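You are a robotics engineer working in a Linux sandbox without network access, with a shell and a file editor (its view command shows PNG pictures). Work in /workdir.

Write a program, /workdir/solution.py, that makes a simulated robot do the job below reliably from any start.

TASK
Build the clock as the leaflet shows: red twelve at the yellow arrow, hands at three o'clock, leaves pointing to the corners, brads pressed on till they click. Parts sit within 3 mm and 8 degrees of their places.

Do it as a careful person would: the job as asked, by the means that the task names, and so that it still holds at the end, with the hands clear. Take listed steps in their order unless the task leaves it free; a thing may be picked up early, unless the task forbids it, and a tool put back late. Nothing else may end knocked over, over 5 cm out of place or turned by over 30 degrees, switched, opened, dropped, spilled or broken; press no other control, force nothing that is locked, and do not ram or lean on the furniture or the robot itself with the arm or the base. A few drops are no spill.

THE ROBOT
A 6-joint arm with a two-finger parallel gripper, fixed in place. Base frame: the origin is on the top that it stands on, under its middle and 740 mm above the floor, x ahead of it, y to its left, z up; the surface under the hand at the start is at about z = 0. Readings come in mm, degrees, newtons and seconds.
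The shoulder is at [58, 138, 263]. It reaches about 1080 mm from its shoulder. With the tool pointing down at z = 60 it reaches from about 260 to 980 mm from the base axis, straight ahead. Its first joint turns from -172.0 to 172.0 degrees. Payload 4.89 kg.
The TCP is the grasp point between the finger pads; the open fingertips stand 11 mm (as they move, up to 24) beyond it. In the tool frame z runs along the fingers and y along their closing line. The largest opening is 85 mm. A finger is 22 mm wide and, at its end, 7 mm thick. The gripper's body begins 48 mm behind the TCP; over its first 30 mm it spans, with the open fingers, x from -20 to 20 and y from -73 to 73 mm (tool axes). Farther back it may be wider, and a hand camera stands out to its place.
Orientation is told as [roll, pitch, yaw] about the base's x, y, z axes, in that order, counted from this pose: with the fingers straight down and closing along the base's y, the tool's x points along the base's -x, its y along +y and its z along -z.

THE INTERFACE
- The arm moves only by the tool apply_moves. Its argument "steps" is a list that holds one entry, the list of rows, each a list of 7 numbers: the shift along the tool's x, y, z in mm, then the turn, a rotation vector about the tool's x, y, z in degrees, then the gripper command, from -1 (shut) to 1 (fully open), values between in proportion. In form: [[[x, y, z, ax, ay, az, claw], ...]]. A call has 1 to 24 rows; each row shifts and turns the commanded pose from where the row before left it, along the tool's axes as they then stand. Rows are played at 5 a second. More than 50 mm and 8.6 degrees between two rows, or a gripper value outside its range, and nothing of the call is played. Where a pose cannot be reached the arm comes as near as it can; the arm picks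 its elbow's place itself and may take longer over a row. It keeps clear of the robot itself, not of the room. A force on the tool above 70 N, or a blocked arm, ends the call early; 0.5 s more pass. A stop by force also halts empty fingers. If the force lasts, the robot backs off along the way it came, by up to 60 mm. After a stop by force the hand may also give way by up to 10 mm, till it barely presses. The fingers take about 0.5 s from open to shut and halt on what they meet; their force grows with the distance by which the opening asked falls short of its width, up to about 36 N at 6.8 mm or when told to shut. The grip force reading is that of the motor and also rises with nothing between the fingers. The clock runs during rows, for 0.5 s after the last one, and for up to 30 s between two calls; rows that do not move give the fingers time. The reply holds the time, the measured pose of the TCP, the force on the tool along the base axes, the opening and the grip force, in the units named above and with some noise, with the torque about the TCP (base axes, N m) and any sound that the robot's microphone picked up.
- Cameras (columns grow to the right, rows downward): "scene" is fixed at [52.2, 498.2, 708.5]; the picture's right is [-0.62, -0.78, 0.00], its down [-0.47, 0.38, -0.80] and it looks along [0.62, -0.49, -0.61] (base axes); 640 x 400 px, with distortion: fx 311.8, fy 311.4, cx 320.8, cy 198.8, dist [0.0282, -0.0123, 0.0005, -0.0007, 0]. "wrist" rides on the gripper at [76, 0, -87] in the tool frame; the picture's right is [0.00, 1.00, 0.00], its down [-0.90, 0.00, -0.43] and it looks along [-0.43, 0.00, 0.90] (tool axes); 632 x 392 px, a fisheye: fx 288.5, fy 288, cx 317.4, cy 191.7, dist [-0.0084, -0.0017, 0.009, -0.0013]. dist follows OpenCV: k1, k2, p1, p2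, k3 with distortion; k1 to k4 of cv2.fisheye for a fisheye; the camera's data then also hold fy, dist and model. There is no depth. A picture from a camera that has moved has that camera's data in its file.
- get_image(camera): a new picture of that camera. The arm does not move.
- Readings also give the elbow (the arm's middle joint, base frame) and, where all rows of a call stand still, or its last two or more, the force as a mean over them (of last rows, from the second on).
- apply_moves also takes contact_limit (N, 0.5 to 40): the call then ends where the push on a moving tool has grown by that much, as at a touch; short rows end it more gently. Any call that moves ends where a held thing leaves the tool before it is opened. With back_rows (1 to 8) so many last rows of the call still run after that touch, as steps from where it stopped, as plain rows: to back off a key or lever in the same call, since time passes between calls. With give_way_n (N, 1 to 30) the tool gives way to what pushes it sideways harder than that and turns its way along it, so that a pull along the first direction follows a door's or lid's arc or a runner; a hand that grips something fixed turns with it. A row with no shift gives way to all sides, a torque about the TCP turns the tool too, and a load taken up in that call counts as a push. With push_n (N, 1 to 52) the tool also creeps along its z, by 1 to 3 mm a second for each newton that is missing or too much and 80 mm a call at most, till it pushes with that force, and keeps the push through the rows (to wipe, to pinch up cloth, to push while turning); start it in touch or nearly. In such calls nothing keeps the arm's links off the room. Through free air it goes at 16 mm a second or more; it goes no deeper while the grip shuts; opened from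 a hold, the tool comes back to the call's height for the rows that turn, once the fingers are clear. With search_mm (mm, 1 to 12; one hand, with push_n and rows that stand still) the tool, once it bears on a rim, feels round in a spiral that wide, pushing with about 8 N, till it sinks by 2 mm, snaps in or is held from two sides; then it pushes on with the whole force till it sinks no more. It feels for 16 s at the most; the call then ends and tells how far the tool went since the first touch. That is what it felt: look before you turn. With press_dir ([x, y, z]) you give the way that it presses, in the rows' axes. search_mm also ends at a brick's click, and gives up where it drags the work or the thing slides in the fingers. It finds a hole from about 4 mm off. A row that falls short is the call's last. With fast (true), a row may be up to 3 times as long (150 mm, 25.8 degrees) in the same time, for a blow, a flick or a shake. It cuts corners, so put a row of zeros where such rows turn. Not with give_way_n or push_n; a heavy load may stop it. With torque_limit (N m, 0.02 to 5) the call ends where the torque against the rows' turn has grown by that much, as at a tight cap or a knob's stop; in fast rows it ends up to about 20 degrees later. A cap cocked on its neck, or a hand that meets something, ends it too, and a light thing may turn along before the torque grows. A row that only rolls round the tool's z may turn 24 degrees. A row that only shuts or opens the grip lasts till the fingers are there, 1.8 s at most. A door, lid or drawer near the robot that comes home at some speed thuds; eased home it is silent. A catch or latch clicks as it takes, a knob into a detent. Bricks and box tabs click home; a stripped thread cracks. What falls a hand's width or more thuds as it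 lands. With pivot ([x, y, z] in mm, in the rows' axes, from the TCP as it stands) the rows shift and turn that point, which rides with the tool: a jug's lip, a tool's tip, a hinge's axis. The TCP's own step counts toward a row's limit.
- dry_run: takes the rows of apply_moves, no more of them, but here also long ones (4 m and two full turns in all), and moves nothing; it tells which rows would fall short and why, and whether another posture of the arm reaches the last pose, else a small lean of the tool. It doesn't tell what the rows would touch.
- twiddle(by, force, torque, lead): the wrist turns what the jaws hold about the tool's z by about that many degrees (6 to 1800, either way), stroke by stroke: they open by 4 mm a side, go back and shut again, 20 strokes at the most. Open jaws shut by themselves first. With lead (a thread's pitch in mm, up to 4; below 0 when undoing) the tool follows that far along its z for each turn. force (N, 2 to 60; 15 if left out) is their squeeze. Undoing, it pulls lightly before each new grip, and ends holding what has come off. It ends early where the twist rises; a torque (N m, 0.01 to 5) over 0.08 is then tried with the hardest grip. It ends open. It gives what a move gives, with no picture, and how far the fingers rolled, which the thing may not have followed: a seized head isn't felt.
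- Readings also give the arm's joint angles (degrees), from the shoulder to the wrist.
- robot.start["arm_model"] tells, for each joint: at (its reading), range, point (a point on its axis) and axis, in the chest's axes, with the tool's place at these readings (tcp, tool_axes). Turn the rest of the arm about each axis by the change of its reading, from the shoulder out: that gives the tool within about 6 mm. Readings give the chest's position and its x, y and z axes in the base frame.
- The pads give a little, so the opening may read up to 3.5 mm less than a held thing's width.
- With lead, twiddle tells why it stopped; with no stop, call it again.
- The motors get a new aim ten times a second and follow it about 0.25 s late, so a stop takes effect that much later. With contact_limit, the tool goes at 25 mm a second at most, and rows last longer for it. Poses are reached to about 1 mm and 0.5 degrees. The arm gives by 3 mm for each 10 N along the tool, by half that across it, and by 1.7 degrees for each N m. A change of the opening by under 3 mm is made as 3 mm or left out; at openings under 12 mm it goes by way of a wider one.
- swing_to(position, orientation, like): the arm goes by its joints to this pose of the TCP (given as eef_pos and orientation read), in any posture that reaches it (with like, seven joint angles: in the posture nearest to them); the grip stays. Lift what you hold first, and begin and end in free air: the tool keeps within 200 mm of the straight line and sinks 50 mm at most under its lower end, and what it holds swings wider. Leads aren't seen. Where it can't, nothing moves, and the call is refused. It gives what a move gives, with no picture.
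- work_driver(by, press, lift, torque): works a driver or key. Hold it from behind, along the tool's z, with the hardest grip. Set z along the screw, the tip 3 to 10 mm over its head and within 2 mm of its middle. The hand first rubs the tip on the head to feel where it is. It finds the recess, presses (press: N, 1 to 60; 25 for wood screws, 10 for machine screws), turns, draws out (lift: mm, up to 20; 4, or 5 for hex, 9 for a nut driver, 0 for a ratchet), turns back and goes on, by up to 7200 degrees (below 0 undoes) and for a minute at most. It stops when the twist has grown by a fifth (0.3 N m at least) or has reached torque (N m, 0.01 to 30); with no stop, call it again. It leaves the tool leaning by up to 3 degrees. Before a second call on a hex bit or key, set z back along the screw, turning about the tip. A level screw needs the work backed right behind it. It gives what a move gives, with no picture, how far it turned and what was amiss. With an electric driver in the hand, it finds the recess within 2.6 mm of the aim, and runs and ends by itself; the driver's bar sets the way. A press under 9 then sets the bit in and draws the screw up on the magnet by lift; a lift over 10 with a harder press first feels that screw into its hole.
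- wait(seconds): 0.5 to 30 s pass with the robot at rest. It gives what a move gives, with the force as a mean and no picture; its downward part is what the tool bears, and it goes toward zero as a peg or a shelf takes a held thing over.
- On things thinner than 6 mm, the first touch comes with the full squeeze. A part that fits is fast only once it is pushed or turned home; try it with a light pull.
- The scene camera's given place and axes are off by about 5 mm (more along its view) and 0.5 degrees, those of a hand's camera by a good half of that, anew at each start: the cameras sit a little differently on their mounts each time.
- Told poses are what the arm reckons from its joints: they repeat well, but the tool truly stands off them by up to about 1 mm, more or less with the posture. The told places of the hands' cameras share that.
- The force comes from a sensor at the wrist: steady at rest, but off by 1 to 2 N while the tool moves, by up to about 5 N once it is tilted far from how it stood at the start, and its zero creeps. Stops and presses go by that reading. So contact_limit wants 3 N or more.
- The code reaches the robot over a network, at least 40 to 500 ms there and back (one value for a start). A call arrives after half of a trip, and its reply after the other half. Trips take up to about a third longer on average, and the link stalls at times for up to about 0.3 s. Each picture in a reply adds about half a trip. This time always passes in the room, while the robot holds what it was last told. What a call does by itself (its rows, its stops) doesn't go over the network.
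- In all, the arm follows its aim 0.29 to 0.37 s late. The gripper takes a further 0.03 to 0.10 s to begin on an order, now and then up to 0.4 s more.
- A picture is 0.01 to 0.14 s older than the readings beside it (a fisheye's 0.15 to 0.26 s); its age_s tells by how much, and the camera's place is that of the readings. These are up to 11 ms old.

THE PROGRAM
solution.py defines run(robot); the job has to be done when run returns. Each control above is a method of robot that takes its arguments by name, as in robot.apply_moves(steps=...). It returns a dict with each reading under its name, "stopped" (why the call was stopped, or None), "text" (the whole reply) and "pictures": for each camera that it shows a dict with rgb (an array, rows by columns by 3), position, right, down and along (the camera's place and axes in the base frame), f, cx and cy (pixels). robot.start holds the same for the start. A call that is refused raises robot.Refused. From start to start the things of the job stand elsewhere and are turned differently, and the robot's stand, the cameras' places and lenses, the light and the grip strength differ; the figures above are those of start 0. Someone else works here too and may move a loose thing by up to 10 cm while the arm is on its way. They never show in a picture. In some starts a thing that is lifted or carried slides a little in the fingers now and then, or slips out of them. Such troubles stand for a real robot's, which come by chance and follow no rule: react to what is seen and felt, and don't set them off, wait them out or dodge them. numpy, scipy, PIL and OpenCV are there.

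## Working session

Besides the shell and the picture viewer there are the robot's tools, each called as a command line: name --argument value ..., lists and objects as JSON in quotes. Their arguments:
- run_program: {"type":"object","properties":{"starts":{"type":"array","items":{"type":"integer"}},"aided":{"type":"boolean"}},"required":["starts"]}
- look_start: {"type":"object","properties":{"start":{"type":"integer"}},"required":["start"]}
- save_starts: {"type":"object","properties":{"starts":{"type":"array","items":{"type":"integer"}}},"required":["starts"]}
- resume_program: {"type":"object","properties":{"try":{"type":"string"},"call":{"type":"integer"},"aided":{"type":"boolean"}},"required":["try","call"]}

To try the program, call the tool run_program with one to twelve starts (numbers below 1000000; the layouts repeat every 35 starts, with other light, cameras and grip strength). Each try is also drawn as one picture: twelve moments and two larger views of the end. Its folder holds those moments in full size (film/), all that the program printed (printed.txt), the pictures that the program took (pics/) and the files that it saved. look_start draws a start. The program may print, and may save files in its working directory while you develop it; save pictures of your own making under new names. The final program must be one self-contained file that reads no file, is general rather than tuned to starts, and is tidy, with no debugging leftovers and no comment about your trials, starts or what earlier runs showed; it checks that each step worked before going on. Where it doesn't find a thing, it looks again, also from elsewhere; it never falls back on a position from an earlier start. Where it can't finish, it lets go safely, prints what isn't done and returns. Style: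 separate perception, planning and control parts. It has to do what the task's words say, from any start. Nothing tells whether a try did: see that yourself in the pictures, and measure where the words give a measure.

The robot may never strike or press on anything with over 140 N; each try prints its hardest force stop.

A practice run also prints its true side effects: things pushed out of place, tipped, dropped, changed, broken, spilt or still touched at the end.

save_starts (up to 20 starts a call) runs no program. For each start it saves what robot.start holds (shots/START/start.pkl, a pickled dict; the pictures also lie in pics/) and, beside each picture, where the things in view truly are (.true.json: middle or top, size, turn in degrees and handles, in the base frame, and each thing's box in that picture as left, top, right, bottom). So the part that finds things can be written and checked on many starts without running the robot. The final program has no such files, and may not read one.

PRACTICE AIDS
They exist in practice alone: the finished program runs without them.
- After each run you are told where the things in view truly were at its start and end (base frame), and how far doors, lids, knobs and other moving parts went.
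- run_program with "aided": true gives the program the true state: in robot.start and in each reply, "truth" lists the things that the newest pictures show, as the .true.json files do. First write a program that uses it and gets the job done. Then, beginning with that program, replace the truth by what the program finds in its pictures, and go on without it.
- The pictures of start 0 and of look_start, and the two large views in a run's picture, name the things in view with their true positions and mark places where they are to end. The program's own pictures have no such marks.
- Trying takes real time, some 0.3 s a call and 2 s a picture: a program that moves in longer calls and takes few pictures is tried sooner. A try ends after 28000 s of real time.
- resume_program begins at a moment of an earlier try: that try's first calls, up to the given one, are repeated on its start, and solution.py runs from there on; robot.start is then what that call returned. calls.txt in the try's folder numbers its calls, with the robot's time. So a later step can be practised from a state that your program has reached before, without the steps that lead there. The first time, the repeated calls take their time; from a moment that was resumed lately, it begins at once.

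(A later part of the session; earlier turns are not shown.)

```bash
cd /workdir && cat src/h_space.py src/i_grasps.py
```

```text
# ======================================================================================
# Planning: free space, routes and viewpoints.
# ======================================================================================

class HeightMap:
    """The workplace as a map of heights, to test tool poses against."""

    ORIGIN, SIZE = np.array([-400.0, -1000.0]), (2000, 1700)
    COARSE = 5
    TALL = 2000.0

    def __init__(self):
        self.heights = np.zeros(self.SIZE, np.float32)
        self._widened = {}

    def add(self, triangles):
        """Raises the map to the highest corner of each triangle."""
        corners = (triangles[..., :2] - self.ORIGIN).round().astype(np.int32)
        low = np.clip(corners.min(axis=(0, 1)), 0, None)
        high = np.maximum(corners.max(axis=(0, 1)) + 1, low)
        region = self.heights[low[1]:high[1], low[0]:high[0]]
        if region.size:
            layer, tops = np.zeros_like(region), triangles[..., 2].max(axis=1)
            for k in np.argsort(tops):
                cv2.fillConvexPoly(layer, corners[k] - low, float(tops[k]))
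            np.maximum(region, layer, out=region)
        self._widened.clear()

    def at(self, points, margin=0):
        """The greatest height within the margin of each point."""
        cell = 1 if margin < 8 else self.COARSE
        if margin not in self._widened:
            heights = self.heights
            if cell > 1:
                heights = cv2.dilate(heights, np.ones((cell, cell), np.uint8))
                heights = np.ascontiguousarray(heights[cell // 2::cell, cell // 2::cell])
            size = 2 * round(margin / cell) + 1
            self._widened[margin] = cv2.dilate(
                heights, cv2.getStructuringElement(cv2.MORPH_ELLIPSE, (size, size)))
        heights = self._widened[margin]
        index = ((points[..., :2] - self.ORIGIN + 0.5) / cell).astype(int)
        return heights[np.clip(index[..., 1], 0, heights.shape[0] - 1),
                       np.clip(index[..., 0], 0, heights.shape[1] - 1)]

    def clearance(self, tools, points, margin):
        """For each tool pose, how high the lowest of these points on the tool stays."""
        batches = (placed_by(batch, points) for batch in np.array_split(tools, len(tools) // 1000 + 1))
        return np.concatenate([(placed[..., 2] - self.at(placed, margin)).min(axis=1)
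                               for placed in batches])


def pad_points(opening, gap=0.0):
    """Points on the fingertips, all the way from this opening to one that is a gap wider a side."""
    half, tip = opening / 2, fingertip(opening)
    pads = both_sides((-11, half, tip - 38), (11, half + 7 + gap, tip))
    points = np.concatenate([box_points(*pad, 3.2) for pad in pads])
    return points[(np.abs(points[:, 0]) > 10.9) | (points[:, 2] > tip - 0.1)]


def hand_points(opening):
    return np.concatenate([box_points(*part, 16) for part in finger_links(opening) + HAND_BODY])


def placed_by(tools, points):
    return points @ tools[:, :3, :3].transpose(0, 2, 1) + tools[:, None, :3, 3]


def nearest_to_segment(points, start, end):
    """For each row, the least distance of its points from its segment."""
    along, points = (end - start)[:, None], points - start[:, None]
    share = np.clip(np.sum(points * along, axis=2) / np.sum(along * along, axis=2), 0, 1)
    return np.linalg.norm(points - share[..., None] * along, axis=2).min(axis=1)


def map_of(scene, but=None):
    """The heights of the workplace; walls are taken to stand close behind and beside the mat."""
    space = HeightMap()
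    space.add(stand_triangles())
    if scene.mat is not None:
        x, y = MAT_HALF
        space.add(apply(scene.mat, sheet(rectangle(MAT_HALF))))
        for low, high in (((-2000, y + 230), (2000, 2000)), ((-2000, -y), (-x - 200, 2000))):
            space.add(apply(scene.mat, box((*low, 0), (*high, HeightMap.TALL))))
        (width, length), lean = LEAFLET_HALF, np.radians(LEAFLET_LEAN)
        for up in np.arange(0, 2 * length, 8.0):
            space.add(apply(scene.leaflet, box(
                (-width - 2, up * np.sin(lean) - 2, 0),
                (width + 2, 2 * length * np.sin(lean) + 30, 6 + (up + 8) * np.cos(lean)))))
    if scene.plaque is not None:
        space.add(apply(scene.plaque, np.concatenate(PLAQUE_SOLID)))
    for T, half in zip(scene.racks, RACK_HALVES):
        space.add(apply(T, rack_solid(half)))
    for part in scene.parts:
        if part is not but:
            space.add(part.solid)
    return space


class Planner:
    """Chooses tool poses that the arm reaches without touching anything, and ways to them."""

    LINK_RADIUS = 62
    UNSEEN = 48.0    # how high a part may reach that lies where none is known

    def __init__(self, kinematics):
        self.kinematics = kinematics

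    def in_reach(self, tools, opening):
        """Which poses the arm takes without coming near itself; its joints and their places."""
        joints, good = self.kinematics.inverse(tools)
        _, points, axes = self.kinematics.forward(joints)
        hand = placed_by(tools, hand_points(opening))
        wrist = np.stack([tools[:, :3, 3] - length * tools[:, :3, 2]
                          for length in (170, 205, 245, 280)] + [points[:, 4]], axis=1)
        elbow = points[:, 2] + 131 * axes[:, 1]
        for start, end, room in ((points[:, 0], points[:, 1], 143), (points[:, 1], elbow, 135)):
            good &= nearest_to_segment(hand, start, end) > 90
            good &= nearest_to_segment(wrist, start, end) > room
        return good, joints, points

    def arm_clear(self, tools, space, opening):
        """Which poses are in reach with the hand's body and the arm's links clear; the joints."""
        good = space.clearance(tools, hand_points(opening), 10) > 4
        joints = np.tile(self.kinematics.home, (len(tools), 1))
        if good.any():
            reached, joints[good], points = self.in_reach(tools[good], opening)
            elbow, wrist = points[:, 2], points[:, 3]
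            behind = [tools[good, :3, 3] - length * tools[good, :3, 2] for length in (190, 245)]
            links = np.stack([wrist + share * (elbow - wrist) for share in np.linspace(0, 1, 6)]
                             + [points[:, 4]] + behind, axis=1)
            room = links[..., 2] - space.at(links, self.LINK_RADIUS)
            good[good] = reached & (room.min(axis=1) > self.LINK_RADIUS)
        return good, joints

    def pose_clear(self, tools, space, opening, gap, load=np.zeros((0, 3))):
        """As arm_clear, with the fingertips and their load at least the gap above everything."""
        good, joints = self.arm_clear(tools, space, opening)
        return good & (space.clearance(tools, np.vstack([pad_points(opening), load]), 5) > gap), joints

    def sweep(self, start, goal):
        """Poses from start to goal, turning the way round that the last joint allows."""
        joints = self.kinematics.inverse(np.array([start, goal]))[0]
        swing = joints[1] - joints[0]
        spin = swing[0] - swing[-1]
        spin += wrap(yaw_of(goal) - yaw_of(start) - spin)
        lean = angle(start[:3, 2], goal[:3, 2])
        count = int(max(distance(start, goal) / 36, np.hypot(spin, lean) / 6.5)) + 1
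        return np.array([tool_pose(start[:3, 3] + share * (goal[:3, 3] - start[:3, 3]),
                                   yaw_of(start) + share * spin,
                                   start[:3, 2] + share * (goal[:3, 2] - start[:3, 2]))
                         for share in np.linspace(0, 1, count + 1)[1:]])

    def route(self, start, goal, space, opening, gap, load=np.zeros((0, 3))):
        """The lowest free way between two poses: straight, over the top, or by way of the middle."""
        def lifted(T, height):
            return shifted(T, max(0, height - T[2, 3]) * Z)

        def middle(T):
            base = self.kinematics.points[0] * (1, 1, 0)
            position = base + 400 * unit((T[:3, 3] - base) * (1, 1, 0)) + T[2, 3] * Z
            return tool_pose(position, yaw_of(T))

        ways = [[]]
        for heights in ((75, 95, 115, 140), (175, 215, 335)):
            ends = [(lifted(start, height), lifted(goal, height)) for height in heights]
            ways += [[up, down] for up, down in ends]
            for up, down in ends[1:]:
                ways += [[up, middle(up), down], [up, middle(down), down],
                         [up, middle(up), middle(down), down], [middle(up), middle(down)],
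                         [middle(up), down], [up, middle(down)]]
        tips = np.vstack([pad_points(opening), load])
        least = min(gap, space.clearance(np.array([start, goal]), tips, 5).min() - 1)
        for stations in ways:
            stations = [start] + stations + [goal]
            way = np.concatenate([self.sweep(a, b) for a, b in zip(stations, stations[1:])])
            fine = np.array([blend(a, b, share) for a, b in zip([start, *way], way)
                             for share in (0.25, 0.5, 0.75, 1)])
            aside = np.minimum(*(np.linalg.norm((fine - end)[:, :2, 3], axis=1) for end in (start, goal)))
            low = placed_by(fine, tips)[..., 2].min(axis=1) < self.UNSEEN
            if ((space.clearance(fine, tips, 5) < np.where(aside > 15, gap, least))
                    | (low & (aside > 15))).any():
                continue
            good, joints = self.arm_clear(way, space, opening)
            rising = [np.linalg.norm((T - start)[:2, 3]) + np.linalg.norm(turn_between(T, start)) < 8
                      for T in way]
            if any(rising):
                good[rising], joints[rising], _ = self.in_reach(way[rising], opening)
            if good.all() and np.abs(np.diff(joints, axis=0))[1:].max(initial=0) < 40:
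                return way
        return None

    def viewpoint(self, target, reach, space, opening, gap, now, wish=None, unlike=()):
        """A tool pose from which the hand camera sees the target from about that far.

        wish is the line of sight that is preferred; those in unlike are to be avoided."""
        candidates, costs, sights = [], [], []
        for yaw in np.arange(-180, 180, 15.0):
            forward, left = turn(Z, yaw) @ X, turn(Z, yaw) @ Y
            for pitch, roll in ((0, 0), (12, 0), (25, 0), (40, 0), (-14, 0), (-28, 0), (-42, 0),
                                (0, 20), (0, -20), (-20, 20), (-20, -20), (20, 20), (20, -20)):
                direction = -Z + np.tan(np.radians(pitch)) * forward + np.tan(np.radians(roll)) * left
                T = tool_pose((0, 0, 0), yaw, direction)
                for slant, longer in ((28, 1), (10, 1), (22, 1.25), (0, 1.25), (10, 1.6)):
                    sight = T[:3, :3] @ turn(Y, -slant) @ Z
                    position = target - longer * reach * sight - T[:3, :3] @ CAMERA_PLACE
                    candidates.append(shifted(T, position))
                    sights.append(sight)
                    costs.append(np.hypot(pitch, roll) / 30 + 4 * (longer - 1) + (28 - slant) / 60)
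        candidates, costs, sights = np.array(candidates), np.array(costs), np.array(sights)
        costs += np.abs(wrap(yaw_of(candidates) - yaw_of(now))) / 250
        costs += np.clip(angle(sights, -Z) - 45, 0, None) / 8
        if wish is not None:
            costs += angle(sights, wish) / 12
        for other in unlike:
            costs += np.clip(42 - angle(sights, other), 0, None) / 8
        for back in (25, 45, 70):
            blocker = target - back * sights
            costs += 3 * (space.at(blocker) > blocker[:, 2] + 2)
        order = np.argsort(costs)
        for batch in np.array_split(order, 12):
            good = self.pose_clear(candidates[batch], space, opening, gap)[0]
            yield from candidates[batch[good]]
# ======================================================================================
# Planning: how to take a part so that it can be put where it belongs.
# ======================================================================================

def surface_points(triangles, spacing=1.5):
    count = int(np.linalg.norm(triangles - np.roll(triangles, 1, axis=1), axis=2).max() / spacing) + 2
    a, b = np.triu_indices(count + 1)
    shares = np.stack([a, b - a, count - b], axis=1) / count
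    points = (shares @ triangles).reshape(-1, 3)
    return points[np.unique((points / spacing).round(), axis=0, return_index=True)[1]]


def stem_hidden(kind, tools):
    """For tool poses in a part's frame, whether the part hides its own stem from the camera."""
    triangles = kind.shape.triangles
    return kind.has_stem & hidden_behind(triangles[triangles[..., 2].min(axis=1) > -1], -8 * Z,
                                         placed_by(tools, CAMERA_PLACE[None])[:, 0])


def twelve_hidden(kind, tools):
    """For tool poses in a part's frame, whether it is the ring with its twelve far from the camera."""
    return (kind is RING) & (np.sum((TWELVE - tools[:, :3, 3]) * tools[:, :3, 0], axis=1) < 25)


def bearing_cost(lines, across, depth, aside):
    """What it costs that pads which reach this deep cover only so much of the lines.

    They have to reach past a line, in the direction across it, or a round part is squeezed out."""
    cost, past = abs(aside) / 4 + 0.15 * max(0, 4 - depth), 2.6 * np.abs(across)
    for line in lines:
        length = 0.5 * len(line)
        covered = 0.5 * np.sum((line[:, 2] + past[2] < depth - 0.3)
                               & (np.abs(line[:, 0] - aside) + past[0] < 11))
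        if covered < min(3.9, 0.6 * length) or depth > len(lines[0]) / 4 + 5:
            return np.inf
        cost += 0.5 * max(0, min(0.85 * length, 9) - covered)
    return cost


@functools.lru_cache(None)
def grasps_of(kind):
    """Every way to hold a part: tool poses in the part's frame, their widths and their costs."""
    surface = surface_points(kind.solid)
    poses, widths, costs = [], [], []
    for handle in kind.handles:
        centre, sides = pose(np.concatenate(handle.lines).mean(axis=0)), spins(handle.sides)
        tip = fingertip(handle.width * (0.75 if kind.is_soft else 1))
        for pitch, flip in itertools.product(np.arange(-180, 180, 6.0), (0, 180)[:1 + bool(handle.offset)]):
            level = centre @ pose(rotation=turn(Y, pitch) @ turn(Z, flip) @ TOOL_DOWN)
            lines = [apply(invert(level), line) for line in handle.lines]
            tools = sides @ level @ pose((5 - tip) * Z)
            blind = 1.8 * (stem_hidden(kind, tools) | twelve_hidden(kind, tools))
            in_the_way = []
            for side in sides[:1] if kind.is_round else sides:
                points = apply(invert(side @ level), surface)
                out = np.abs(points[:, 1]) - handle.width / 2
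                in_the_way.append(points[(out > (2 if kind.is_soft and handle.offset else 0.7)) & (out < 14)])
            for depth, aside in itertools.product(np.arange(-1.5, 12.1, 1.0), (0, -4, 4, -7.5, 7.5)):
                cost = handle.awkward + bearing_cost(lines, level[0, :3], depth, aside)
                if np.isfinite(cost):
                    free = np.resize([not np.any((np.abs(points[:, 0] - aside) < 11.8)
                                                 & (points[:, 2] < depth + 1.2))
                                      for points in in_the_way], len(sides))
                    poses.append(sides[free] @ level @ pose((aside, 0, depth - tip)))
                    widths += [handle.width] * free.sum()
                    costs.append(cost + blind[free])
    return np.concatenate(poses).astype(np.float32), np.array(widths), np.concatenate(costs)


class Transfer:
    """A planned move of a part: the grasp in its frame, the jaws' width and the gap a side as they
    come, the part's pose at the goal, and how far above that the fingertips let it come."""

    def __init__(self, grasp, width, gap, goal, short):
        self.grasp, self.width, self.gap, self.goal, self.short = grasp, width, gap, goal, short


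class Assembling:
    """The goal of putting a part into its seat, turned at most by the swing from how it belongs."""

    def __init__(self, seat, plaque, swing=0):
        self.placed, self.kind = plaque @ seat.pose, seat.kind
        swing = 165 if seat.any_turn else swing
        self.turns = turns_about(self.placed[:3, 3], range(-swing, swing + 1 + 15 * seat.any_turn, 15))
        self.most_short = seat.entry - min(0.4 * seat.entry, 7)

    def aim(self, grasps):
        """For each grasp, the part's pose at the goal and what the tool's tilt there costs."""
        goals = np.tile(self.placed, (len(grasps), 1, 1))
        if self.kind is BOBBIN:
            goals[grasps[:, 2, 2] > 0] = self.placed @ pose(2 * BOBBIN.middle, turn(X, 180))
        return goals, tilt_costs(goals @ grasps)


class Turning(Assembling):
    """The goal of turning a part round in its seat, held at the seat's axis."""

    def aim(self, grasps):
        goals, costs = super().aim(grasps)
        off_axis = np.abs(np.sum(grasps[:, :3, 1] * grasps[:, :3, 3], axis=1))
        return goals, np.where(off_axis < 1, costs, np.inf)


class Resting:
    """The goal of setting a part down on a free spot, as nearly upright as it can lie."""

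    most_short = 7.0

    def __init__(self, kind, spot):
        self.kind, self.spot, self.turns = kind, spot, turns_about(spot, range(0, 360, 15))

    def aim(self, grasps):
        pitches = np.arange(-60, 61, 6.0)
        tools = np.array([turn(Y, pitch) @ TOOL_DOWN for pitch in pitches])
        rotations = tools @ grasps[:, None, :3, :3].transpose(0, 1, 3, 2)
        ups = rotations[..., 2, :]
        amiss = np.abs(angle(np.abs(ups) if self.kind is BOBBIN else ups, Z) - self.kind.lying_tilt)
        if self.kind is SPRIG:
            amiss += 40 * np.maximum(0, -ups[..., 1])
        costs = (pitches / 40) ** 2 + np.minimum(amiss, 90) / 5 + amiss / 50
        goals = np.tile(np.eye(4), (len(grasps), 1, 1))
        goals[:, :3, :3] = rotations[np.arange(len(grasps)), costs.argmin(axis=1)]
        goals[:, :3, 3] = self.spot - goals[:, :3, :3] @ self.kind.middle
        goals[:, 2, 3] = self.spot[2] - np.min(goals[:, 2, :3] @ self.kind.corners.T, axis=1)
        return goals, costs.min(axis=1)


def tilt_costs(tools):
    tilts, rolls = angle(tools[:, :3, 2], -Z), np.degrees(np.arcsin(np.abs(tools[:, 2, 1])))
    return np.where((tilts < 64) & (rolls < 30), (tilts / 32) ** 2 + (rolls / 12) ** 2, np.inf)


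class GraspPlanner:
    """Searches the grasps of a part for the best one that works at both ends of its move."""

    APPROACH = 32.0
    RELEASE_GAP = 3.5
    SHOVE = 36.0
    # Gap a side, room round and room under the fingertips, and the cost of making do with that.
    ROOMS = ((5.5, 3, 1.8, 0), (5.5, 2, 0.9, 0.5), (4, 1, 0.9, 1.3), (2.5, 1, 0.4, 2.5))

    def __init__(self, planner):
        self.planner = planner

    def workable(self, tools, space, opening):
        """Which poses the arm can come to along the fingers, and leave straight upward."""
        good = np.ones(len(tools), bool)
        for back, up in ((0, 0), (self.APPROACH, 0), (0, 30)):
            if good.any():
                there = tools[good] @ pose(-back * Z)
                there[:, 2, 3] += up
                good[good] = self.planner.arm_clear(there, space, opening)[0]
        return good

    def rate_takes(self, tools, width, space):
        """The gap with which the fingertips fit round a part in each pose, and its cost."""
        gaps, costs = np.zeros(len(tools)), np.full(len(tools), np.inf)
        todo = np.flatnonzero(space.clearance(tools, pad_points(width, 2.5)[::7], 0) > 0)
        for gap, margin, above, cost in self.ROOMS:
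            fits = space.clearance(tools[todo], pad_points(width, gap), margin) > above
            gaps[todo[fits]], costs[todo[fits]] = gap, cost
            todo = todo[~fits]
        return gaps, costs

    def shortfalls(self, tools, width, space):
        """How far above each pose the tool has to stay for its fingertips to open freely."""
        points = pad_points(width, self.RELEASE_GAP)
        tips = points[points[:, 2] > points[:, 2].max() - 8]
        return np.maximum(0, 0.8 - space.clearance(tools, tips, 2))

    def transfers(self, part, goal, space):
        """Yields the transfers that work, about the best first, shunning grasps like failed ones."""
        grasps, widths, costs = grasps_of(part.kind)
        costs = costs + tilt_costs(part.pose @ grasps)
        for tool in part.failed:
            costs = costs + 3 * (np.einsum("nij,ij->n", (part.pose @ grasps)[:, :3, :3], tool[:3, :3]) > 2.8)
        index = np.flatnonzero(np.isfinite(costs))
        goals, goal_costs = goal.aim(grasps[index])
        keep = np.isfinite(goal_costs)
        index, goals, costs = index[keep], goals[keep], (costs[index] + goal_costs)[keep]
        grasps, widths, gaps = grasps[index].astype(float), widths[index], np.zeros(len(index))
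        for width in set(widths):
            gaps[widths == width], extra = self.rate_takes(part.pose @ grasps[widths == width],
                                                           width, space)
            costs[widths == width] += extra
        order = np.argsort(costs)[:np.isfinite(costs).sum()]
        for chunk in np.array_split(order, len(order) // 400 + 1):
            takes = part.pose @ grasps[chunk]
            shorts, totals = self.rate_leaves(goal, goals[chunk], grasps[chunk], widths[chunk], space)
            totals += (costs[chunk] + self.twist_costs(takes))[:, None]
            ranked = np.argsort(totals.min(axis=1))[:np.isfinite(totals.min(axis=1)).sum()]
            for batch in np.array_split(ranked, len(ranked) // 60 + 1):
                opening = np.max((widths + 2 * gaps)[chunk[batch]], initial=0)
                for k in batch[self.workable(takes[batch], space, opening)]:
                    n = chunk[k]
                    yield from self.best_leave(goal.turns @ goals[n], grasps[n], widths[n], gaps[n],
                                               shorts[k], totals[k], space)

    def deliveries(self, grasp, width, goal, space):
        """Yields the transfer, if there is one, that brings a part in the jaws to the goal."""
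        goals = goal.aim(grasp[None])[0]
        shorts, costs = self.rate_leaves(goal, goals, grasp[None], np.array([width]), space)
        yield from self.best_leave(goal.turns @ goals[0], grasp, width, 0, shorts[0], costs[0], space)

    def rate_leaves(self, goal, goals, grasps, widths, space):
        """For each grasp and each turn of the goal, the shortfall there and the cost."""
        leaves = goal.turns @ (goals @ grasps)[:, None]
        shorts = np.zeros(leaves.shape[:2])
        for width in set(widths):
            shorts[widths == width] = self.shortfalls(leaves[widths == width].reshape(-1, 4, 4), width,
                                                      space).reshape(-1, leaves.shape[1])
        return shorts, np.where(shorts < goal.most_short, self.twist_costs(leaves) + 0.25 * shorts, np.inf)

    def best_leave(self, goals, grasp, width, gap, shorts, costs, space):
        """A list with the transfer to the cheapest of these goals that works, or an empty one."""
        options = np.argsort(costs)[:np.isfinite(costs).sum()]
        tools = goals[options] @ grasp
        tools[:, 2, 3] += shorts[options]
        return [Transfer(grasp, width, gap, goals[k], shorts[k])
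                for k in options[self.workable(tools, space, width + 2 * self.RELEASE_GAP)][:1]]

    def twist_costs(self, tools):
        """A slight cost for turning the last joint far from the middle of its range."""
        outward = np.moveaxis(tools[..., :3, 3] - self.planner.kinematics.points[0], -1, 0)
        return (wrap(heading(outward) - yaw_of(tools)) / 200) ** 2

    def spot_costs(self, spots, part, space):
        """How cramped and how unhandy for the arm these spots on the mat's level are for a part."""
        room = sum(0.5 * (space.at(spots, round(part.kind.radius) + extra) < spots[:, 2] + 1)
                   for extra in range(6, 70, 12))
        reach = np.linalg.norm((spots - self.planner.kinematics.points[0])[:, :2], axis=1)
        return ((reach - 540) / 190) ** 2 - room, room > 0

    def resting_places(self, part, mat, space):
        """Yields a few goals on free spots of the mat: roomy, handy for the arm, near the part."""
        grid = np.array(list(itertools.product(range(-400, 401, 16), range(-150, 151, 15), [0])))
        spots = apply(mat, grid[(np.abs(grid[:, :2]) + part.kind.radius + 10 < MAT_HALF).all(axis=1)])
        costs, free = self.spot_costs(spots, part, space)
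        costs = np.where(free, costs + np.linalg.norm(spots - part.middle, axis=1) / 300, np.inf)
        for _ in range(3):
            spot = spots[costs.argmin()]
            if np.isfinite(costs.min()):
                yield Resting(part.kind, spot)
            costs[np.linalg.norm(spots - spot, axis=1) < 70] = np.inf

    def shoves(self, part, space, space_without):
        """Yields the tool's first and last pose for pushing a part aside with the shut fingertips."""
        corners = apply(part.pose, part.kind.corners)
        foot = np.array([*part.middle[:2], corners[:, 2].min()])
        ways = spins(range(0, 360, 15))[:, :3, 0]
        costs = self.spot_costs(foot + self.SHOVE * ways + MAT_TOP * Z, part, space_without)[0]
        for way in ways[np.argsort(costs)]:
            steps = np.linspace(0.2, 1, 9)[:, None] * self.SHOVE * way
            if (space_without.at(corners + steps[:, None]) > corners[:, 2] + 2).any():
                continue
            aside, rear = np.cross(Z, way), np.min((corners - foot) @ way)
            for lean, side, back in itertools.product((0 * way, way, aside, -aside, -way), (90, -90),
                                                      (11, 18, 26)):
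                start = tool_pose(foot + (rear - back) * way, heading(way) + side,
                                  0.4 * lean - Z) @ pose(-fingertip(0) * Z)
                path = np.array([shifted(start, step) for step in np.linspace(0, steps[-1] + back * way, 12)])
                lack = 1.5 - min(space.clearance(path[:1], pad_points(0), 2)[0],
                                 space_without.clearance(path, pad_points(0), 2).min())
                path[:, 2, 3] += lack
                if lack < 7 and self.workable(path[[0, -1]], space_without, 0).all():
                    yield path[0], path[-1]
                    break
```

```bash
cd /workdir && cat src/e_scene.py src/g_kinematics.py
```

```text
SURE, LIKELY, FAINT = 0.85, 0.6, 0.3    # the quality of a fit


class Part:
    """A part that has been found; seat is the place on the plaque that it has taken, if any."""

    def __init__(self, kind, placed, quality):
        self.kind, self.pose, self.quality, self.seat = kind, placed, quality, None
        self.close_views, self.failed, self.troubles, self.doubted = [], [], 0, False

    @property
    def middle(self):
        return apply(self.pose, self.kind.middle)

    @property
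    def tilt(self):
        return angle(self.pose[:3, 2], Z)

    @property
    def solid(self):
        return apply(self.pose, self.kind.solid)

    def covers(self, point, margin):
        """Whether the part's outline from above, widened by the margin, holds the point."""
        outline = cv2.convexHull(apply(self.pose, self.kind.corners)[:, :2].astype(np.float32))
        inside = cv2.pointPolygonTest(outline, tuple(map(float, point[:2])), True)
        return inside > -margin and (self.kind is not RING or inside < 18.5 + margin)


class Scene:
    """Where everything stands, as far as the pictures have shown."""

    BORDER = np.array([125, 125])

    def __init__(self):
        self.camera = Camera()
        self.plaque = self.mat = self.leaflet = None
        self.racks, self.parts = [], []

    def furniture(self):
        """Triangles of all that is neither a part nor flat."""
        pieces = [stand_triangles()]
        if self.plaque is not None:
            pieces += [apply(self.plaque, piece) for piece in PLAQUE_SOLID]
        if self.leaflet is not None:
            pieces.append(apply(self.leaflet, LEAFLET.triangles))
        pieces += [apply(T, rack_solid(half)) for T, half in zip(self.racks, RACK_HALVES)]
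        return np.concatenate(pieces)

    def screens(self, point, but=None, within=75):
        """Triangles of what may hide things near the point."""
        return [self.furniture()] + [
            part.solid for part in self.parts if part is not but
            and np.linalg.norm(part.middle - point) < within + part.kind.radius]

    def floor_at(self, points):
        """The height of the table, mat, rack or plaque under each point."""
        points = np.atleast_2d(points)
        floor = np.zeros(len(points))
        for T, half in [(self.mat, MAT_HALF), *zip(self.racks, RACK_HALVES), (self.plaque, PLAQUE_HALF)]:
            floor[(np.abs(apply(invert(T), points)[:, :2]) < half).all(axis=1)] = T[2, 3]
        return floor

    def floors_round(self, point, reach):
        floors = self.floor_at(point + box_points((-reach, -reach, 0), (reach, reach, 0), reach / 3))
        return floors.min(), floors.max()

    def heap_round(self, point, reach, but=None):
        """The height of the highest part within reach of the point, on which another may lie."""
        return max((part.solid[..., 2].max() for part in self.parts
                    if part is not but and part.covers(point, reach)), default=0)

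    def on_workplace(self, points):
        return (np.abs(apply(invert(self.mat), points)[:, :2]) < MAT_HALF + self.BORDER).all(axis=1)

    def missing(self):
        """How many parts of each kind are still to be found."""
        counts = {kind: sum(seat.kind is kind for seat in SEATS)
                  - sum(part.kind is kind for part in self.parts) for kind in KINDS}
        return {kind: count for kind, count in counts.items() if count > 0}

    def move_plaque(self, placed):
        for part in self.parts:
            if part.seat is not None:
                part.pose = placed @ invert(self.plaque) @ part.pose
        self.plaque = placed

    # ---- the workplace ---------------------------------------------------------------

    def find_plaque(self, views):
        """Looks for the plaque all over the table."""
        plan = Plan((450, 0), 600, 2.5, MAT_TOP + PLAQUE_THICKNESS)
        guesses = plan.best_places(plan.mosaic(views, [], 1.5), PLAQUE, range(0, 360, 4), 4)
        fits = [settle(PLAQUE, views, guess @ pose(rotation=turn(Z, half_turn)),
                       [9, 9, 5, 0, 0, 3], (8, 5, 3, 2))
                for guess in guesses for half_turn in (0, 180)]
        fits = [(T, score) for T, score in fits if score > 0.35 and arrow_shows(views, T)]
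        if fits:
            self.move_plaque(max(fits, key=lambda fit: fit[1])[0])
        return bool(fits)

    def find_mat(self, views):
        """Takes the mat's colour from round the plaque, then finds the mat and the leaflet."""
        margin = box_points((-170, -130, -PLAQUE_THICKNESS), (170, 130, -PLAQUE_THICKNESS), 8)
        margin = apply(self.plaque, margin[(np.abs(margin[:, :2]) > (150, 115)).any(axis=1)])
        chroma = np.concatenate([sampled(view.layer("chroma"), view.project(margin)[None])[0][
            view.shows(margin), :2] for view in views])
        crowd = (np.linalg.norm(chroma[:, None] - chroma[::4], axis=2) < 0.03).sum(axis=0)
        near = np.linalg.norm(chroma - chroma[::4][crowd.argmax()], axis=1) < 0.04
        self.camera.mat_chroma = np.median(chroma[near], axis=0)
        plan = Plan(self.plaque[:2, 3], 620, 4, MAT_TOP)
        guess = plan.best_places(plan.mosaic(views, ["mat"], 1.5), MAT, range(0, 180, 2), 1)[0]
        if guess[:3, 1] @ guess[:3, 3] < 0:
            guess = guess @ pose(rotation=turn(Z, 180))
        self.mat, score = settle(MAT, views, guess, [9, 9, 0, 0, 0, 3], (10, 6, 4, 2), ["mat"],
                                 [self.furniture()])
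        fits = [settle(LEAFLET, views, self.mat @ pose((x, MAT_HALF[1] + 10, -MAT_TOP)),
                       [15, 15, 0, 0, 0, 2], (15, 10, 6, 3), ["white"], [self.furniture()])
                for x in range(-200, 201, 40)]
        self.leaflet, leaflet_score = max(fits, key=lambda fit: fit[1])
        return score > 0.2 and leaflet_score > 0.2

    def calibrate(self, views):
        """Fits the plaque's pose and the camera's seat on the hand together."""
        def place(values, view):
            return invert(view.told @ nudged(np.eye(4), values[6:])) @ nudged(self.plaque, values)

        values, score = align(PLAQUE, views, place, [8, 8, 8, 0.05, 0.05, 2, 4, 4, 4, 0.5, 0.5, 0.5],
                              (7, 5, 4, 2.5, 1.5, 1, 0.5, 0.3, 0.3))
        self.camera.seat, self.plaque = nudged(np.eye(4), values[6:]), nudged(self.plaque, values)
        return score > 0.4

    def find_racks(self, views):
        """Refines the mat and the leaflet in closer pictures, and finds the racks on the mat."""
        self.racks, screens = [], [self.furniture()]
        self.mat = settle(MAT, views, self.mat, [9, 9, 0, 0, 0, 1], (6, 4, 2, 1, 0.5), ["mat"],
                          screens)[0]
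        self.leaflet = settle(LEAFLET, views, self.leaflet, [8, 8, 0, 0, 0, 1], (6, 4, 2, 1),
                              ["white"], [stand_triangles()])[0]
        plan = Plan(self.mat[:2, 3], 460, 2, MAT_TOP + RACK_HEIGHT)
        fields = plan.mosaic(views, ["wood"], 1.5) * np.float32((0.3, 0.3, 1, 1))
        taken = [(self.plaque, PLAQUE_HALF)]
        fields *= (np.abs(apply(invert(self.mat), plan.points)[..., :2]) < MAT_HALF).all(axis=2)[..., None]
        for shape, half in zip(RACKS, RACK_HALVES):
            for T, size in taken:
                fields[(np.abs(apply(invert(T), plan.points)[..., :2]) < np.add(size, 10)).all(axis=2)] = 0
            guess = plan.best_places(fields, shape, range(0, 180, 3), 1)[0]
            self.racks.append(settle(shape, views, guess, [9, 9, 0, 0, 0, 3], (4, 2, 1, 0.5),
                                     ["wood"], screens)[0])
            taken.append((self.racks[-1], half))

    # ---- the parts -------------------------------------------------------------------

    def hints(self, kinds, views):
        """For each kind, places where the pictures suggest such a part, the most striking first."""
        found, templates, furniture = {kind: [] for kind in kinds}, {}, self.furniture()
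        colours = sorted({kind.colours[0] for kind in kinds})
        for view in views:
            reach = min(view.eye[2] - 14, 300)
            plan = Plan(view.eye + reach * view.pose[:3, :3] @ unit((0, -0.25, 1)), reach, 1.25, 14)
            fields = plan.fields(view, colours, 1.3)
            view.forget()
            for kind in kinds:
                if kind not in templates:
                    templates[kind] = hint_template(plan, kind)
                first = 2 + 2 * colours.index(kind.colours[0])
                scores, points = plan.peaks(
                    plan.match(fields[..., [0, 1, first, first + 1]], templates[kind]), 10, 0.04)
                if len(points):
                    points = self.landing(view.eye, points)
                    good = (self.on_workplace(points) & (angle(points - view.eye, -Z) < 50)
                            & ~hidden_behind(furniture, view.eye, points + 3 * Z))
                    if not kind.has_stem:
                        scores = np.where(points[:, 2] > MAT_TOP + 12, 0.5, 1) * scores
                    found[kind] += zip(scores[good], points[good])
        places = {kind: [] for kind in kinds}
        for kind in kinds:
            for _, point in sorted(found[kind], key=lambda peak: -peak[0]):
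                if all(np.linalg.norm(point - other) > 12 for other in places[kind]):
                    places[kind].append(point)
        return places

    def landing(self, eye, points):
        """Where the lines of sight through the points first come a part's height above a floor."""
        result = points.copy()
        for floor in (0, MAT_TOP, MAT_TOP + RACK_HEIGHT, self.plaque[2, 3]):
            there = eye + (points - eye) * ((floor + 9 - eye[2]) / (points[:, 2:] - eye[2]))
            landed = self.floor_at(there) > floor - 1
            result[landed] = there[landed]
        return result

    def fit(self, kind, views, centre, reach, but=None):
        """The part that best explains the pictures within reach of the centre, or None."""
        screens = self.screens(centre, but)
        views = [view for view in views if view.shows(centre)[0]
                 and not hidden_behind(screens[0], view.eye, centre[None] + 4 * Z)[0]]
        if not views:
            return None
        views = sorted(views, key=lambda view: np.linalg.norm(view.eye - centre))[:3]
        low, high = self.floors_round(centre, kind.radius + reach / 2)
        floors = (min(low, high - STEM) if high > MAT_TOP + 1 else low,
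                  max(high, self.heap_round(centre, kind.radius / 2, but)))
        rotations = all_rotations(kind)
        tilts = angle(rotations[:, :, 2], Z)
        parts = [self.judge(kind, views, guess, screens)
                 for group, count in ((tilts < 1, 2), (tilts > 179, 1), (tilts < 181, 4))
                 for guess in search(kind, views, centre, reach, rotations[group], floors, count)]
        return max(parts, key=lambda part: part.quality)

    def judge(self, kind, views, guess, screens):
        """The part near the guess: level if that fits as well, and rated by pictures and footing."""
        placed, score = refine(kind, views, guess, [3, 3, 3, 12, 12, 12], 2.5, screens)
        middle, tilt = apply(placed, kind.middle), angle(placed[:3, 2], Z)
        if tilt < 14 or angle(guess[:3, 2], Z) < 1:
            level = pose(middle, turn_onto(placed[:3, 2], Z) @ placed[:3, :3]) @ pose(-kind.middle)
            level, level_score = refine(kind, views, level, [2, 2, 2, 0, 0, 0 if kind.is_round else 8],
                                        1.6, screens)
            low, high = self.floors_round(middle, 0.7 * kind.radius)
            if level_score > score * (0.8 if low == high or kind.has_stem else 0.96):
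                placed, score = level, level_score + 0.06
        doubt = np.clip(0.03 * (abs(self.gap_under(kind, placed)) - 3), 0, 0.25)
        # Wood on the wooden table shows by its edges alone.
        colour = 2.5 * score - 1.2 if kind is BOBBIN else overlap(kind, views, placed)
        placed, marked = turned_to_twelve(views, placed) if kind is RING else (placed, True)
        return Part(kind, placed, min(score + colour - doubt, np.inf if marked else LIKELY - 0.1))

    def gap_under(self, kind, placed):
        """How far a part in this pose hovers above the floor; a stem may stand in a hole."""
        corners = apply(placed, kind.corners)
        floors = self.floor_at(corners)
        in_hole = (kind.corners[:, 2] < -1) & (floors > MAT_TOP + 1)
        return np.min((corners[:, 2] - floors)[~in_hole])

    def measure(self, part, view):
        """Refines a loose part's pose from a close picture; False if it doesn't lie as was thought."""
        screens, kind = self.screens(part.middle, part), part.kind
        seen = self.judge(kind, [view], part.pose, screens)
        if seen.quality > LIKELY and part.close_views:
            seen = self.judge(kind, part.close_views + [view], part.pose, screens)
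        note("measure", seen.quality, seen.middle - part.middle, misturn(kind, seen.pose, part.pose))
        if seen.quality < LIKELY or np.linalg.norm(turn_between(seen.pose, part.pose)) > 6:
            return False
        if seen.tilt < 0.1:
            gap = self.gap_under(kind, part.pose)
            guess = pose(part.pose[:3, 3] - gap * Z * (abs(gap) < 2), seen.pose[:3, :3])
            seen.pose = refine(kind, [view], guess, [2, 2, 0, 0, 0, 0 if kind.is_round else 6],
                               2.5, screens)[0]
        part.pose = seen.pose
        return True

    def in_hand(self, kind, view, grasp, width, wary):
        """The grasp as the picture shows it, or None if the part is not where the jaws took it.

        A sprig rolls and narrows in the jaws, any part may have slid down in them, and a stem
        that shows is found by its own outline."""
        tool, taken = view.tool, view.tool @ invert(grasp)
        frame = pose(apply(tool, (fingertip(width) - 5) * Z), turn(Z, heading(tool[:3, 1]) - 90))
        aside, spin = 1 if kind.is_soft else 0.1, 0 if kind.is_round else 6
        ahead, up = (1, 0) if angle(frame[:3, 3] - view.eye, -Z) < 60 else (0, 1.5)

        def squash(placed):
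            extent = min(width, np.ptp(apply(placed, kind.shape.vertices) @ tool[:3, 1]))
            narrowed = min(1, view.opening / extent) if kind.is_soft else 1
            return tool @ np.diag([1, narrowed, 1, 1]) @ invert(tool)

        def best(guesses, freedom):
            return max((refine(kind, [view], guess, freedom, 1.6, (), frame, squash(guess))
                        for guess in guesses), key=lambda fit: fit[1])

        rolls = np.sign(grasp[0, 1] * grasp[1, 1]) * np.arange(0, 28 if kind.is_soft else 1, 9)
        placed, score = best(taken @ turns_about(3.5 * Y, rolls), [ahead, aside, up, 0, 0, spin])
        turned = pose(taken[:3, 3], placed[:3, :3])
        slid, slid_score = best([shifted(turned, -drop * Z) for drop in (0, 3, 6)],
                                [0.3 * ahead, aside, 2, 0, 4, spin])
        note("in hand", score, slid_score, (placed - taken)[:3, 3] @ frame[:3, :3], turn_between(taken, placed)[2], (slid - taken)[:3, 3] @ frame[:3, :3], turn_between(taken, slid) @ (frame[:3, :3].T @ taken[:3, :3]).T)
        if slid_score > (1.15 if wary else 1.5) * score + 0.02:
            placed, score = slid, slid_score
        if kind.has_stem and not stem_hidden(kind, grasp[None])[0]:
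            end, drawn = apply(placed, -STEM * Z), squash(placed)
            seen, match = stem_end(view, drawn @ placed)
            ray = apply(np.linalg.inv(drawn), seen) - view.eye
            weighted = ray * (1, 1, 8 if ahead else 1)
            seen = view.eye + ray * (weighted @ (end - view.eye)) / (weighted @ ray)
            note("stem", match, (seen - end) @ frame[:3, :3])
            placed = shifted(placed, (seen - end) * (match > 0.8))
        if kind is RING:
            placed = turned_to_twelve([view], placed)[0]
        return invert(placed) @ tool if score > 0.15 else None

    def on_seat(self, part, seat, views):
        """The part as it sits on the axis of a seat, at whatever height and however turned."""
        kind, home = part.kind, self.plaque @ seat.pose
        screens = self.screens(home[:3, 3], part)

        def fitted(rotation):
            guesses = [pose(home[:3, 3] + height * Z, rotation)
                       for height in np.arange(0, seat.entry + 3, 3)]
            fits = [refine(kind, views, guess, [0.4, 0.4, 2, 0, 0, 0 if kind.is_round else 8], 1.6,
                           screens, pose(guess[:3, 3])) for guess in guesses]
            return [Part(kind, placed, score + overlap(kind, views, placed)) for placed, score in fits]

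        fits = fitted(turn_onto(part.pose[:3, 2], Z) @ part.pose[:3, :3])
        if not kind.is_round and len(views) > 1 and max(fit.quality for fit in fits) < SURE:
            foot = home[2, 3] + kind.corners[:, 2].min()
            for guess in search(kind, views, home[:3, 3], 10, spins(range(0, 360, 6))[:, :3, :3],
                                (foot, foot), 2):
                fits += fitted(guess[:3, :3])
        seen = max(fits, key=lambda fit: fit.quality)
        if kind is RING:
            placed, score = refine(kind, views, seen.pose, [2, 2, 2, 3, 3, 0], 4, screens)
            seen = Part(kind, turned_to_twelve(views, placed)[0], score + overlap(kind, views, placed))
        note("on seat", seen.quality, (seen.pose - home)[:3, 3], turn_between(home, seen.pose))
        return seen

    def is_home(self, part, seat):
        """Whether the part is all the way down in the seat, however it is turned there."""
        off = (part.pose - self.plaque @ seat.pose)[:3, 3]
        if part.kind is BOBBIN and part.tilt > 90:
            off += 2 * apply(pose(rotation=part.pose[:3, :3]), BOBBIN.middle)
        tilt = min(part.tilt, 180 - part.tilt) if part.kind is BOBBIN else part.tilt
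        return (np.linalg.norm(off[:2]) < 2.2 and tilt < 4
                and -3 < off[2] < (1.6 if part.kind is RING else 2.4))

    def askew(self, part, seat):
        """By how much a part in a seat is turned from the way that it has to point."""
        return 0.0 if seat.any_turn else turn_between(self.plaque @ seat.pose, part.pose)[2]

    def sits(self, part, seat):
        return self.is_home(part, seat) and abs(self.askew(part, seat)) < 6.5

    def follow_plaque(self, views, screens=()):
        """Brings the plaque's pose up to date; False if it isn't about where it was."""
        screens = [*screens, *(part.solid for part in self.parts if part.seat is not None)]
        placed, score = settle(PLAQUE, views, self.plaque, [3, 3, 0.3, 0, 0, 1],
                               (4, 2.5, 1.5, 1, 0.5, 0.3), (), screens)
        note("plaque", score, (placed - self.plaque)[:3, 3])
        if score > 0.3:
            self.move_plaque(placed)
        return score > 0.3

    def find_parts(self, wanted, views):
        """Adds at most so many parts of each kind to the known ones; gives the doubtful fits."""
        doubtful = []
        for kind, hints in self.hints(list(wanted), views).items():
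            fits, tries = [], wanted[kind] + (16 if kind in (BOBBIN, BRAD) else 5)
            for hint in hints:
                sure = best_apart([fit for fit in fits if fit.quality > SURE], self.parts)
                if not tries or len(sure) >= wanted[kind]:
                    break
                if not claimed(hint, self.parts + sure):
                    tries -= 1
                    fits += filter(None, [self.fit(kind, views, hint, 11)])
            fits = best_apart(fits, self.parts)
            self.parts += [fit for fit in fits[:wanted[kind]] if fit.quality > SURE]
            doubtful += [fit for fit in fits[:wanted[kind] + 2] if FAINT < fit.quality <= SURE]
        for view in views:
            view.forget()
        return sorted(doubtful, key=lambda fit: -fit.quality)


def claimed(point, parts):
    """Whether the point lies in or under one of the parts."""
    return any(part.covers(point, 1) and part.middle[2] > point[2] - 14 for part in parts)


def best_apart(fits, known):
    """The fits, best first, without those that lie in a better one or in a known part."""
    chosen = []
    for fit in sorted(fits, key=lambda fit: -fit.quality):
        if not claimed(fit.middle, known + chosen):
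            chosen.append(fit)
    return chosen


def hint_template(plan, kind):
    """A part from above, turned every way; only parts of dull colours are sought by their edges."""
    if kind.is_round:
        template = plan.template(kind.shape, range(0, 360, 10), kind.middle)
    else:
        template = plan.template(Shape([rod(12 if kind is SPRIG else 7, 0, 1)]), range(0, 360, 10))
    template[..., :2] *= 1.0 if kind in (BOBBIN, BRAD) else 0.15
    return template


def arrow_shows(views, plaque):
    """Whether there is something yellow where the plaque in this pose has its arrow."""
    arrow = apply(plaque, [ARROW])
    return any(sampled(view.layer("chroma"), view.project(arrow)[None])[0, 0, 1] > 0.5
               for view in views if view.shows(arrow)[0])


def turned_to_twelve(views, ring):
    """The ring's pose with its y toward the red twelve if that shows, and whether it does."""
    around = np.radians(np.arange(360.0))
    band = apply(ring, np.arange(46, 60, 0.5)[:, None, None] * np.stack(
        [np.cos(around), np.sin(around), 0 * around], axis=1) + 8 * Z)
    redness, looks = np.zeros(360), np.full(360, 1e-3)
    for view in views:
        pixels = view.project(band)
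        shown = sampled(view.layer("open"), pixels).min(axis=0) > 0.9
        if shown.any():
            red = sampled(view.layer("chroma"), pixels)[..., 0].mean(axis=0)
            redness += shown * (red - np.median(red[shown]))
            looks += shown
    redness = ndimage.gaussian_filter1d(redness / looks, 4, mode="wrap")
    twelve = redness.argmax()
    if redness[twelve] < 0.1 or np.take(looks, range(twelve - 10, twelve + 11), mode="wrap").min() < 1:
        return ring, False
    return ring @ pose(rotation=turn(Z, twelve - 90)), True
class Kinematics:
    """Forward and inverse kinematics for many poses at once, from the robot's own arm model."""

    MARGIN = np.array([5, 5, 4.8, 5, 5, 7])

    def __init__(self, start):
        model = start["arm_model"]
        chest = pose(start["chest position"], np.array(start["chest axes"]).T)
        self.used = np.flatnonzero(np.linalg.norm(model["axis"], axis=1) > 0.5)
        self.axes = unit(np.array(model["axis"])[self.used]) @ chest[:3, :3].T
        self.points = apply(chest, np.array(model["point"])[self.used])
        self.home = np.array(model["at"])[self.used]
        self.limits = np.array(model["range"])[self.used]
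        self.tool = chest @ pose(model["tcp"], np.array(model["tool_axes"]).T)

    def forward(self, joints):
        """Tool poses, and a point on and the direction of each joint's axis."""
        T = np.tile(np.eye(4), (len(joints), 1, 1))
        points, axes = [], []
        for axis, point, change in zip(self.axes, self.points, (joints - self.home).T):
            points.append(T[:, :3, :3] @ point + T[:, :3, 3])
            axes.append(T[:, :3, :3] @ axis)
            step = np.tile(np.eye(4), (len(joints), 1, 1))
            step[:, :3, :3] = Rotation.from_rotvec(np.radians(change)[:, None] * axis).as_matrix()
            step[:, :3, 3] = point - step[:, :3, :3] @ point
            T = T @ step
        return T @ self.tool, np.stack(points, axis=1), np.stack(axes, axis=1)

    def inverse(self, tools):
        """Joint angles for tool poses, in the posture of the start, and which are in reach."""
        joints = np.tile(self.home, (len(tools), 1))
        offset, at_home = (tools[:, :3, 3] - self.points[0]).T, self.tool[:3, 3] - self.points[0]
        swing = heading(offset) - heading(at_home)
        joints[:, 0] += swing
        joints[:, -1] += wrap(swing - yaw_of(tools) + yaw_of(self.tool))
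        low, high = self.limits[:, 0] + self.MARGIN, self.limits[:, 1] - self.MARGIN
        lever = 250.0
        for _ in range(24):
            now, points, axes = self.forward(joints)
            twist = Rotation.from_matrix(tools[:, :3, :3] @ now[:, :3, :3].transpose(0, 2, 1))
            error = np.hstack([tools[:, :3, 3] - now[:, :3, 3], lever * twist.as_rotvec()])
            if np.abs(error).max() < 0.2:
                break
            J = np.concatenate([np.cross(axes, now[:, None, :3, 3] - points), lever * axes], axis=2)
            step = np.degrees(np.linalg.solve(J @ J.transpose(0, 2, 1) + 60 * np.eye(6),
                                              J @ error[..., None])[..., 0])
            joints += step / np.maximum(1, np.abs(step).max(axis=1, keepdims=True) / 20)
            joints[:, :-1] = np.clip(joints[:, :-1], low[:-1], high[:-1])
        joints[:, -1] = wrap(joints[:, -1])
        in_range = (joints[:, -1] > low[-1]) & (joints[:, -1] < high[-1])
        return joints, in_range & (np.abs(error).max(axis=1) < 1)


def yaw_of(tools):
    """The turn of tool poses about their own axis, counted from the upright pose."""
    R = tools[..., :3, :3] @ TOOL_DOWN
    return np.degrees(np.arctan2(R[..., 1, 0] - R[..., 0, 1], R[..., 0, 0] + R[..., 1, 1]))


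def tool_pose(position, yaw, direction=-Z):
    """A tool that points in a direction and is turned by yaw about it."""
    return pose(position, turn_onto(-Z, direction) @ turn(Z, yaw) @ TOOL_DOWN)
```

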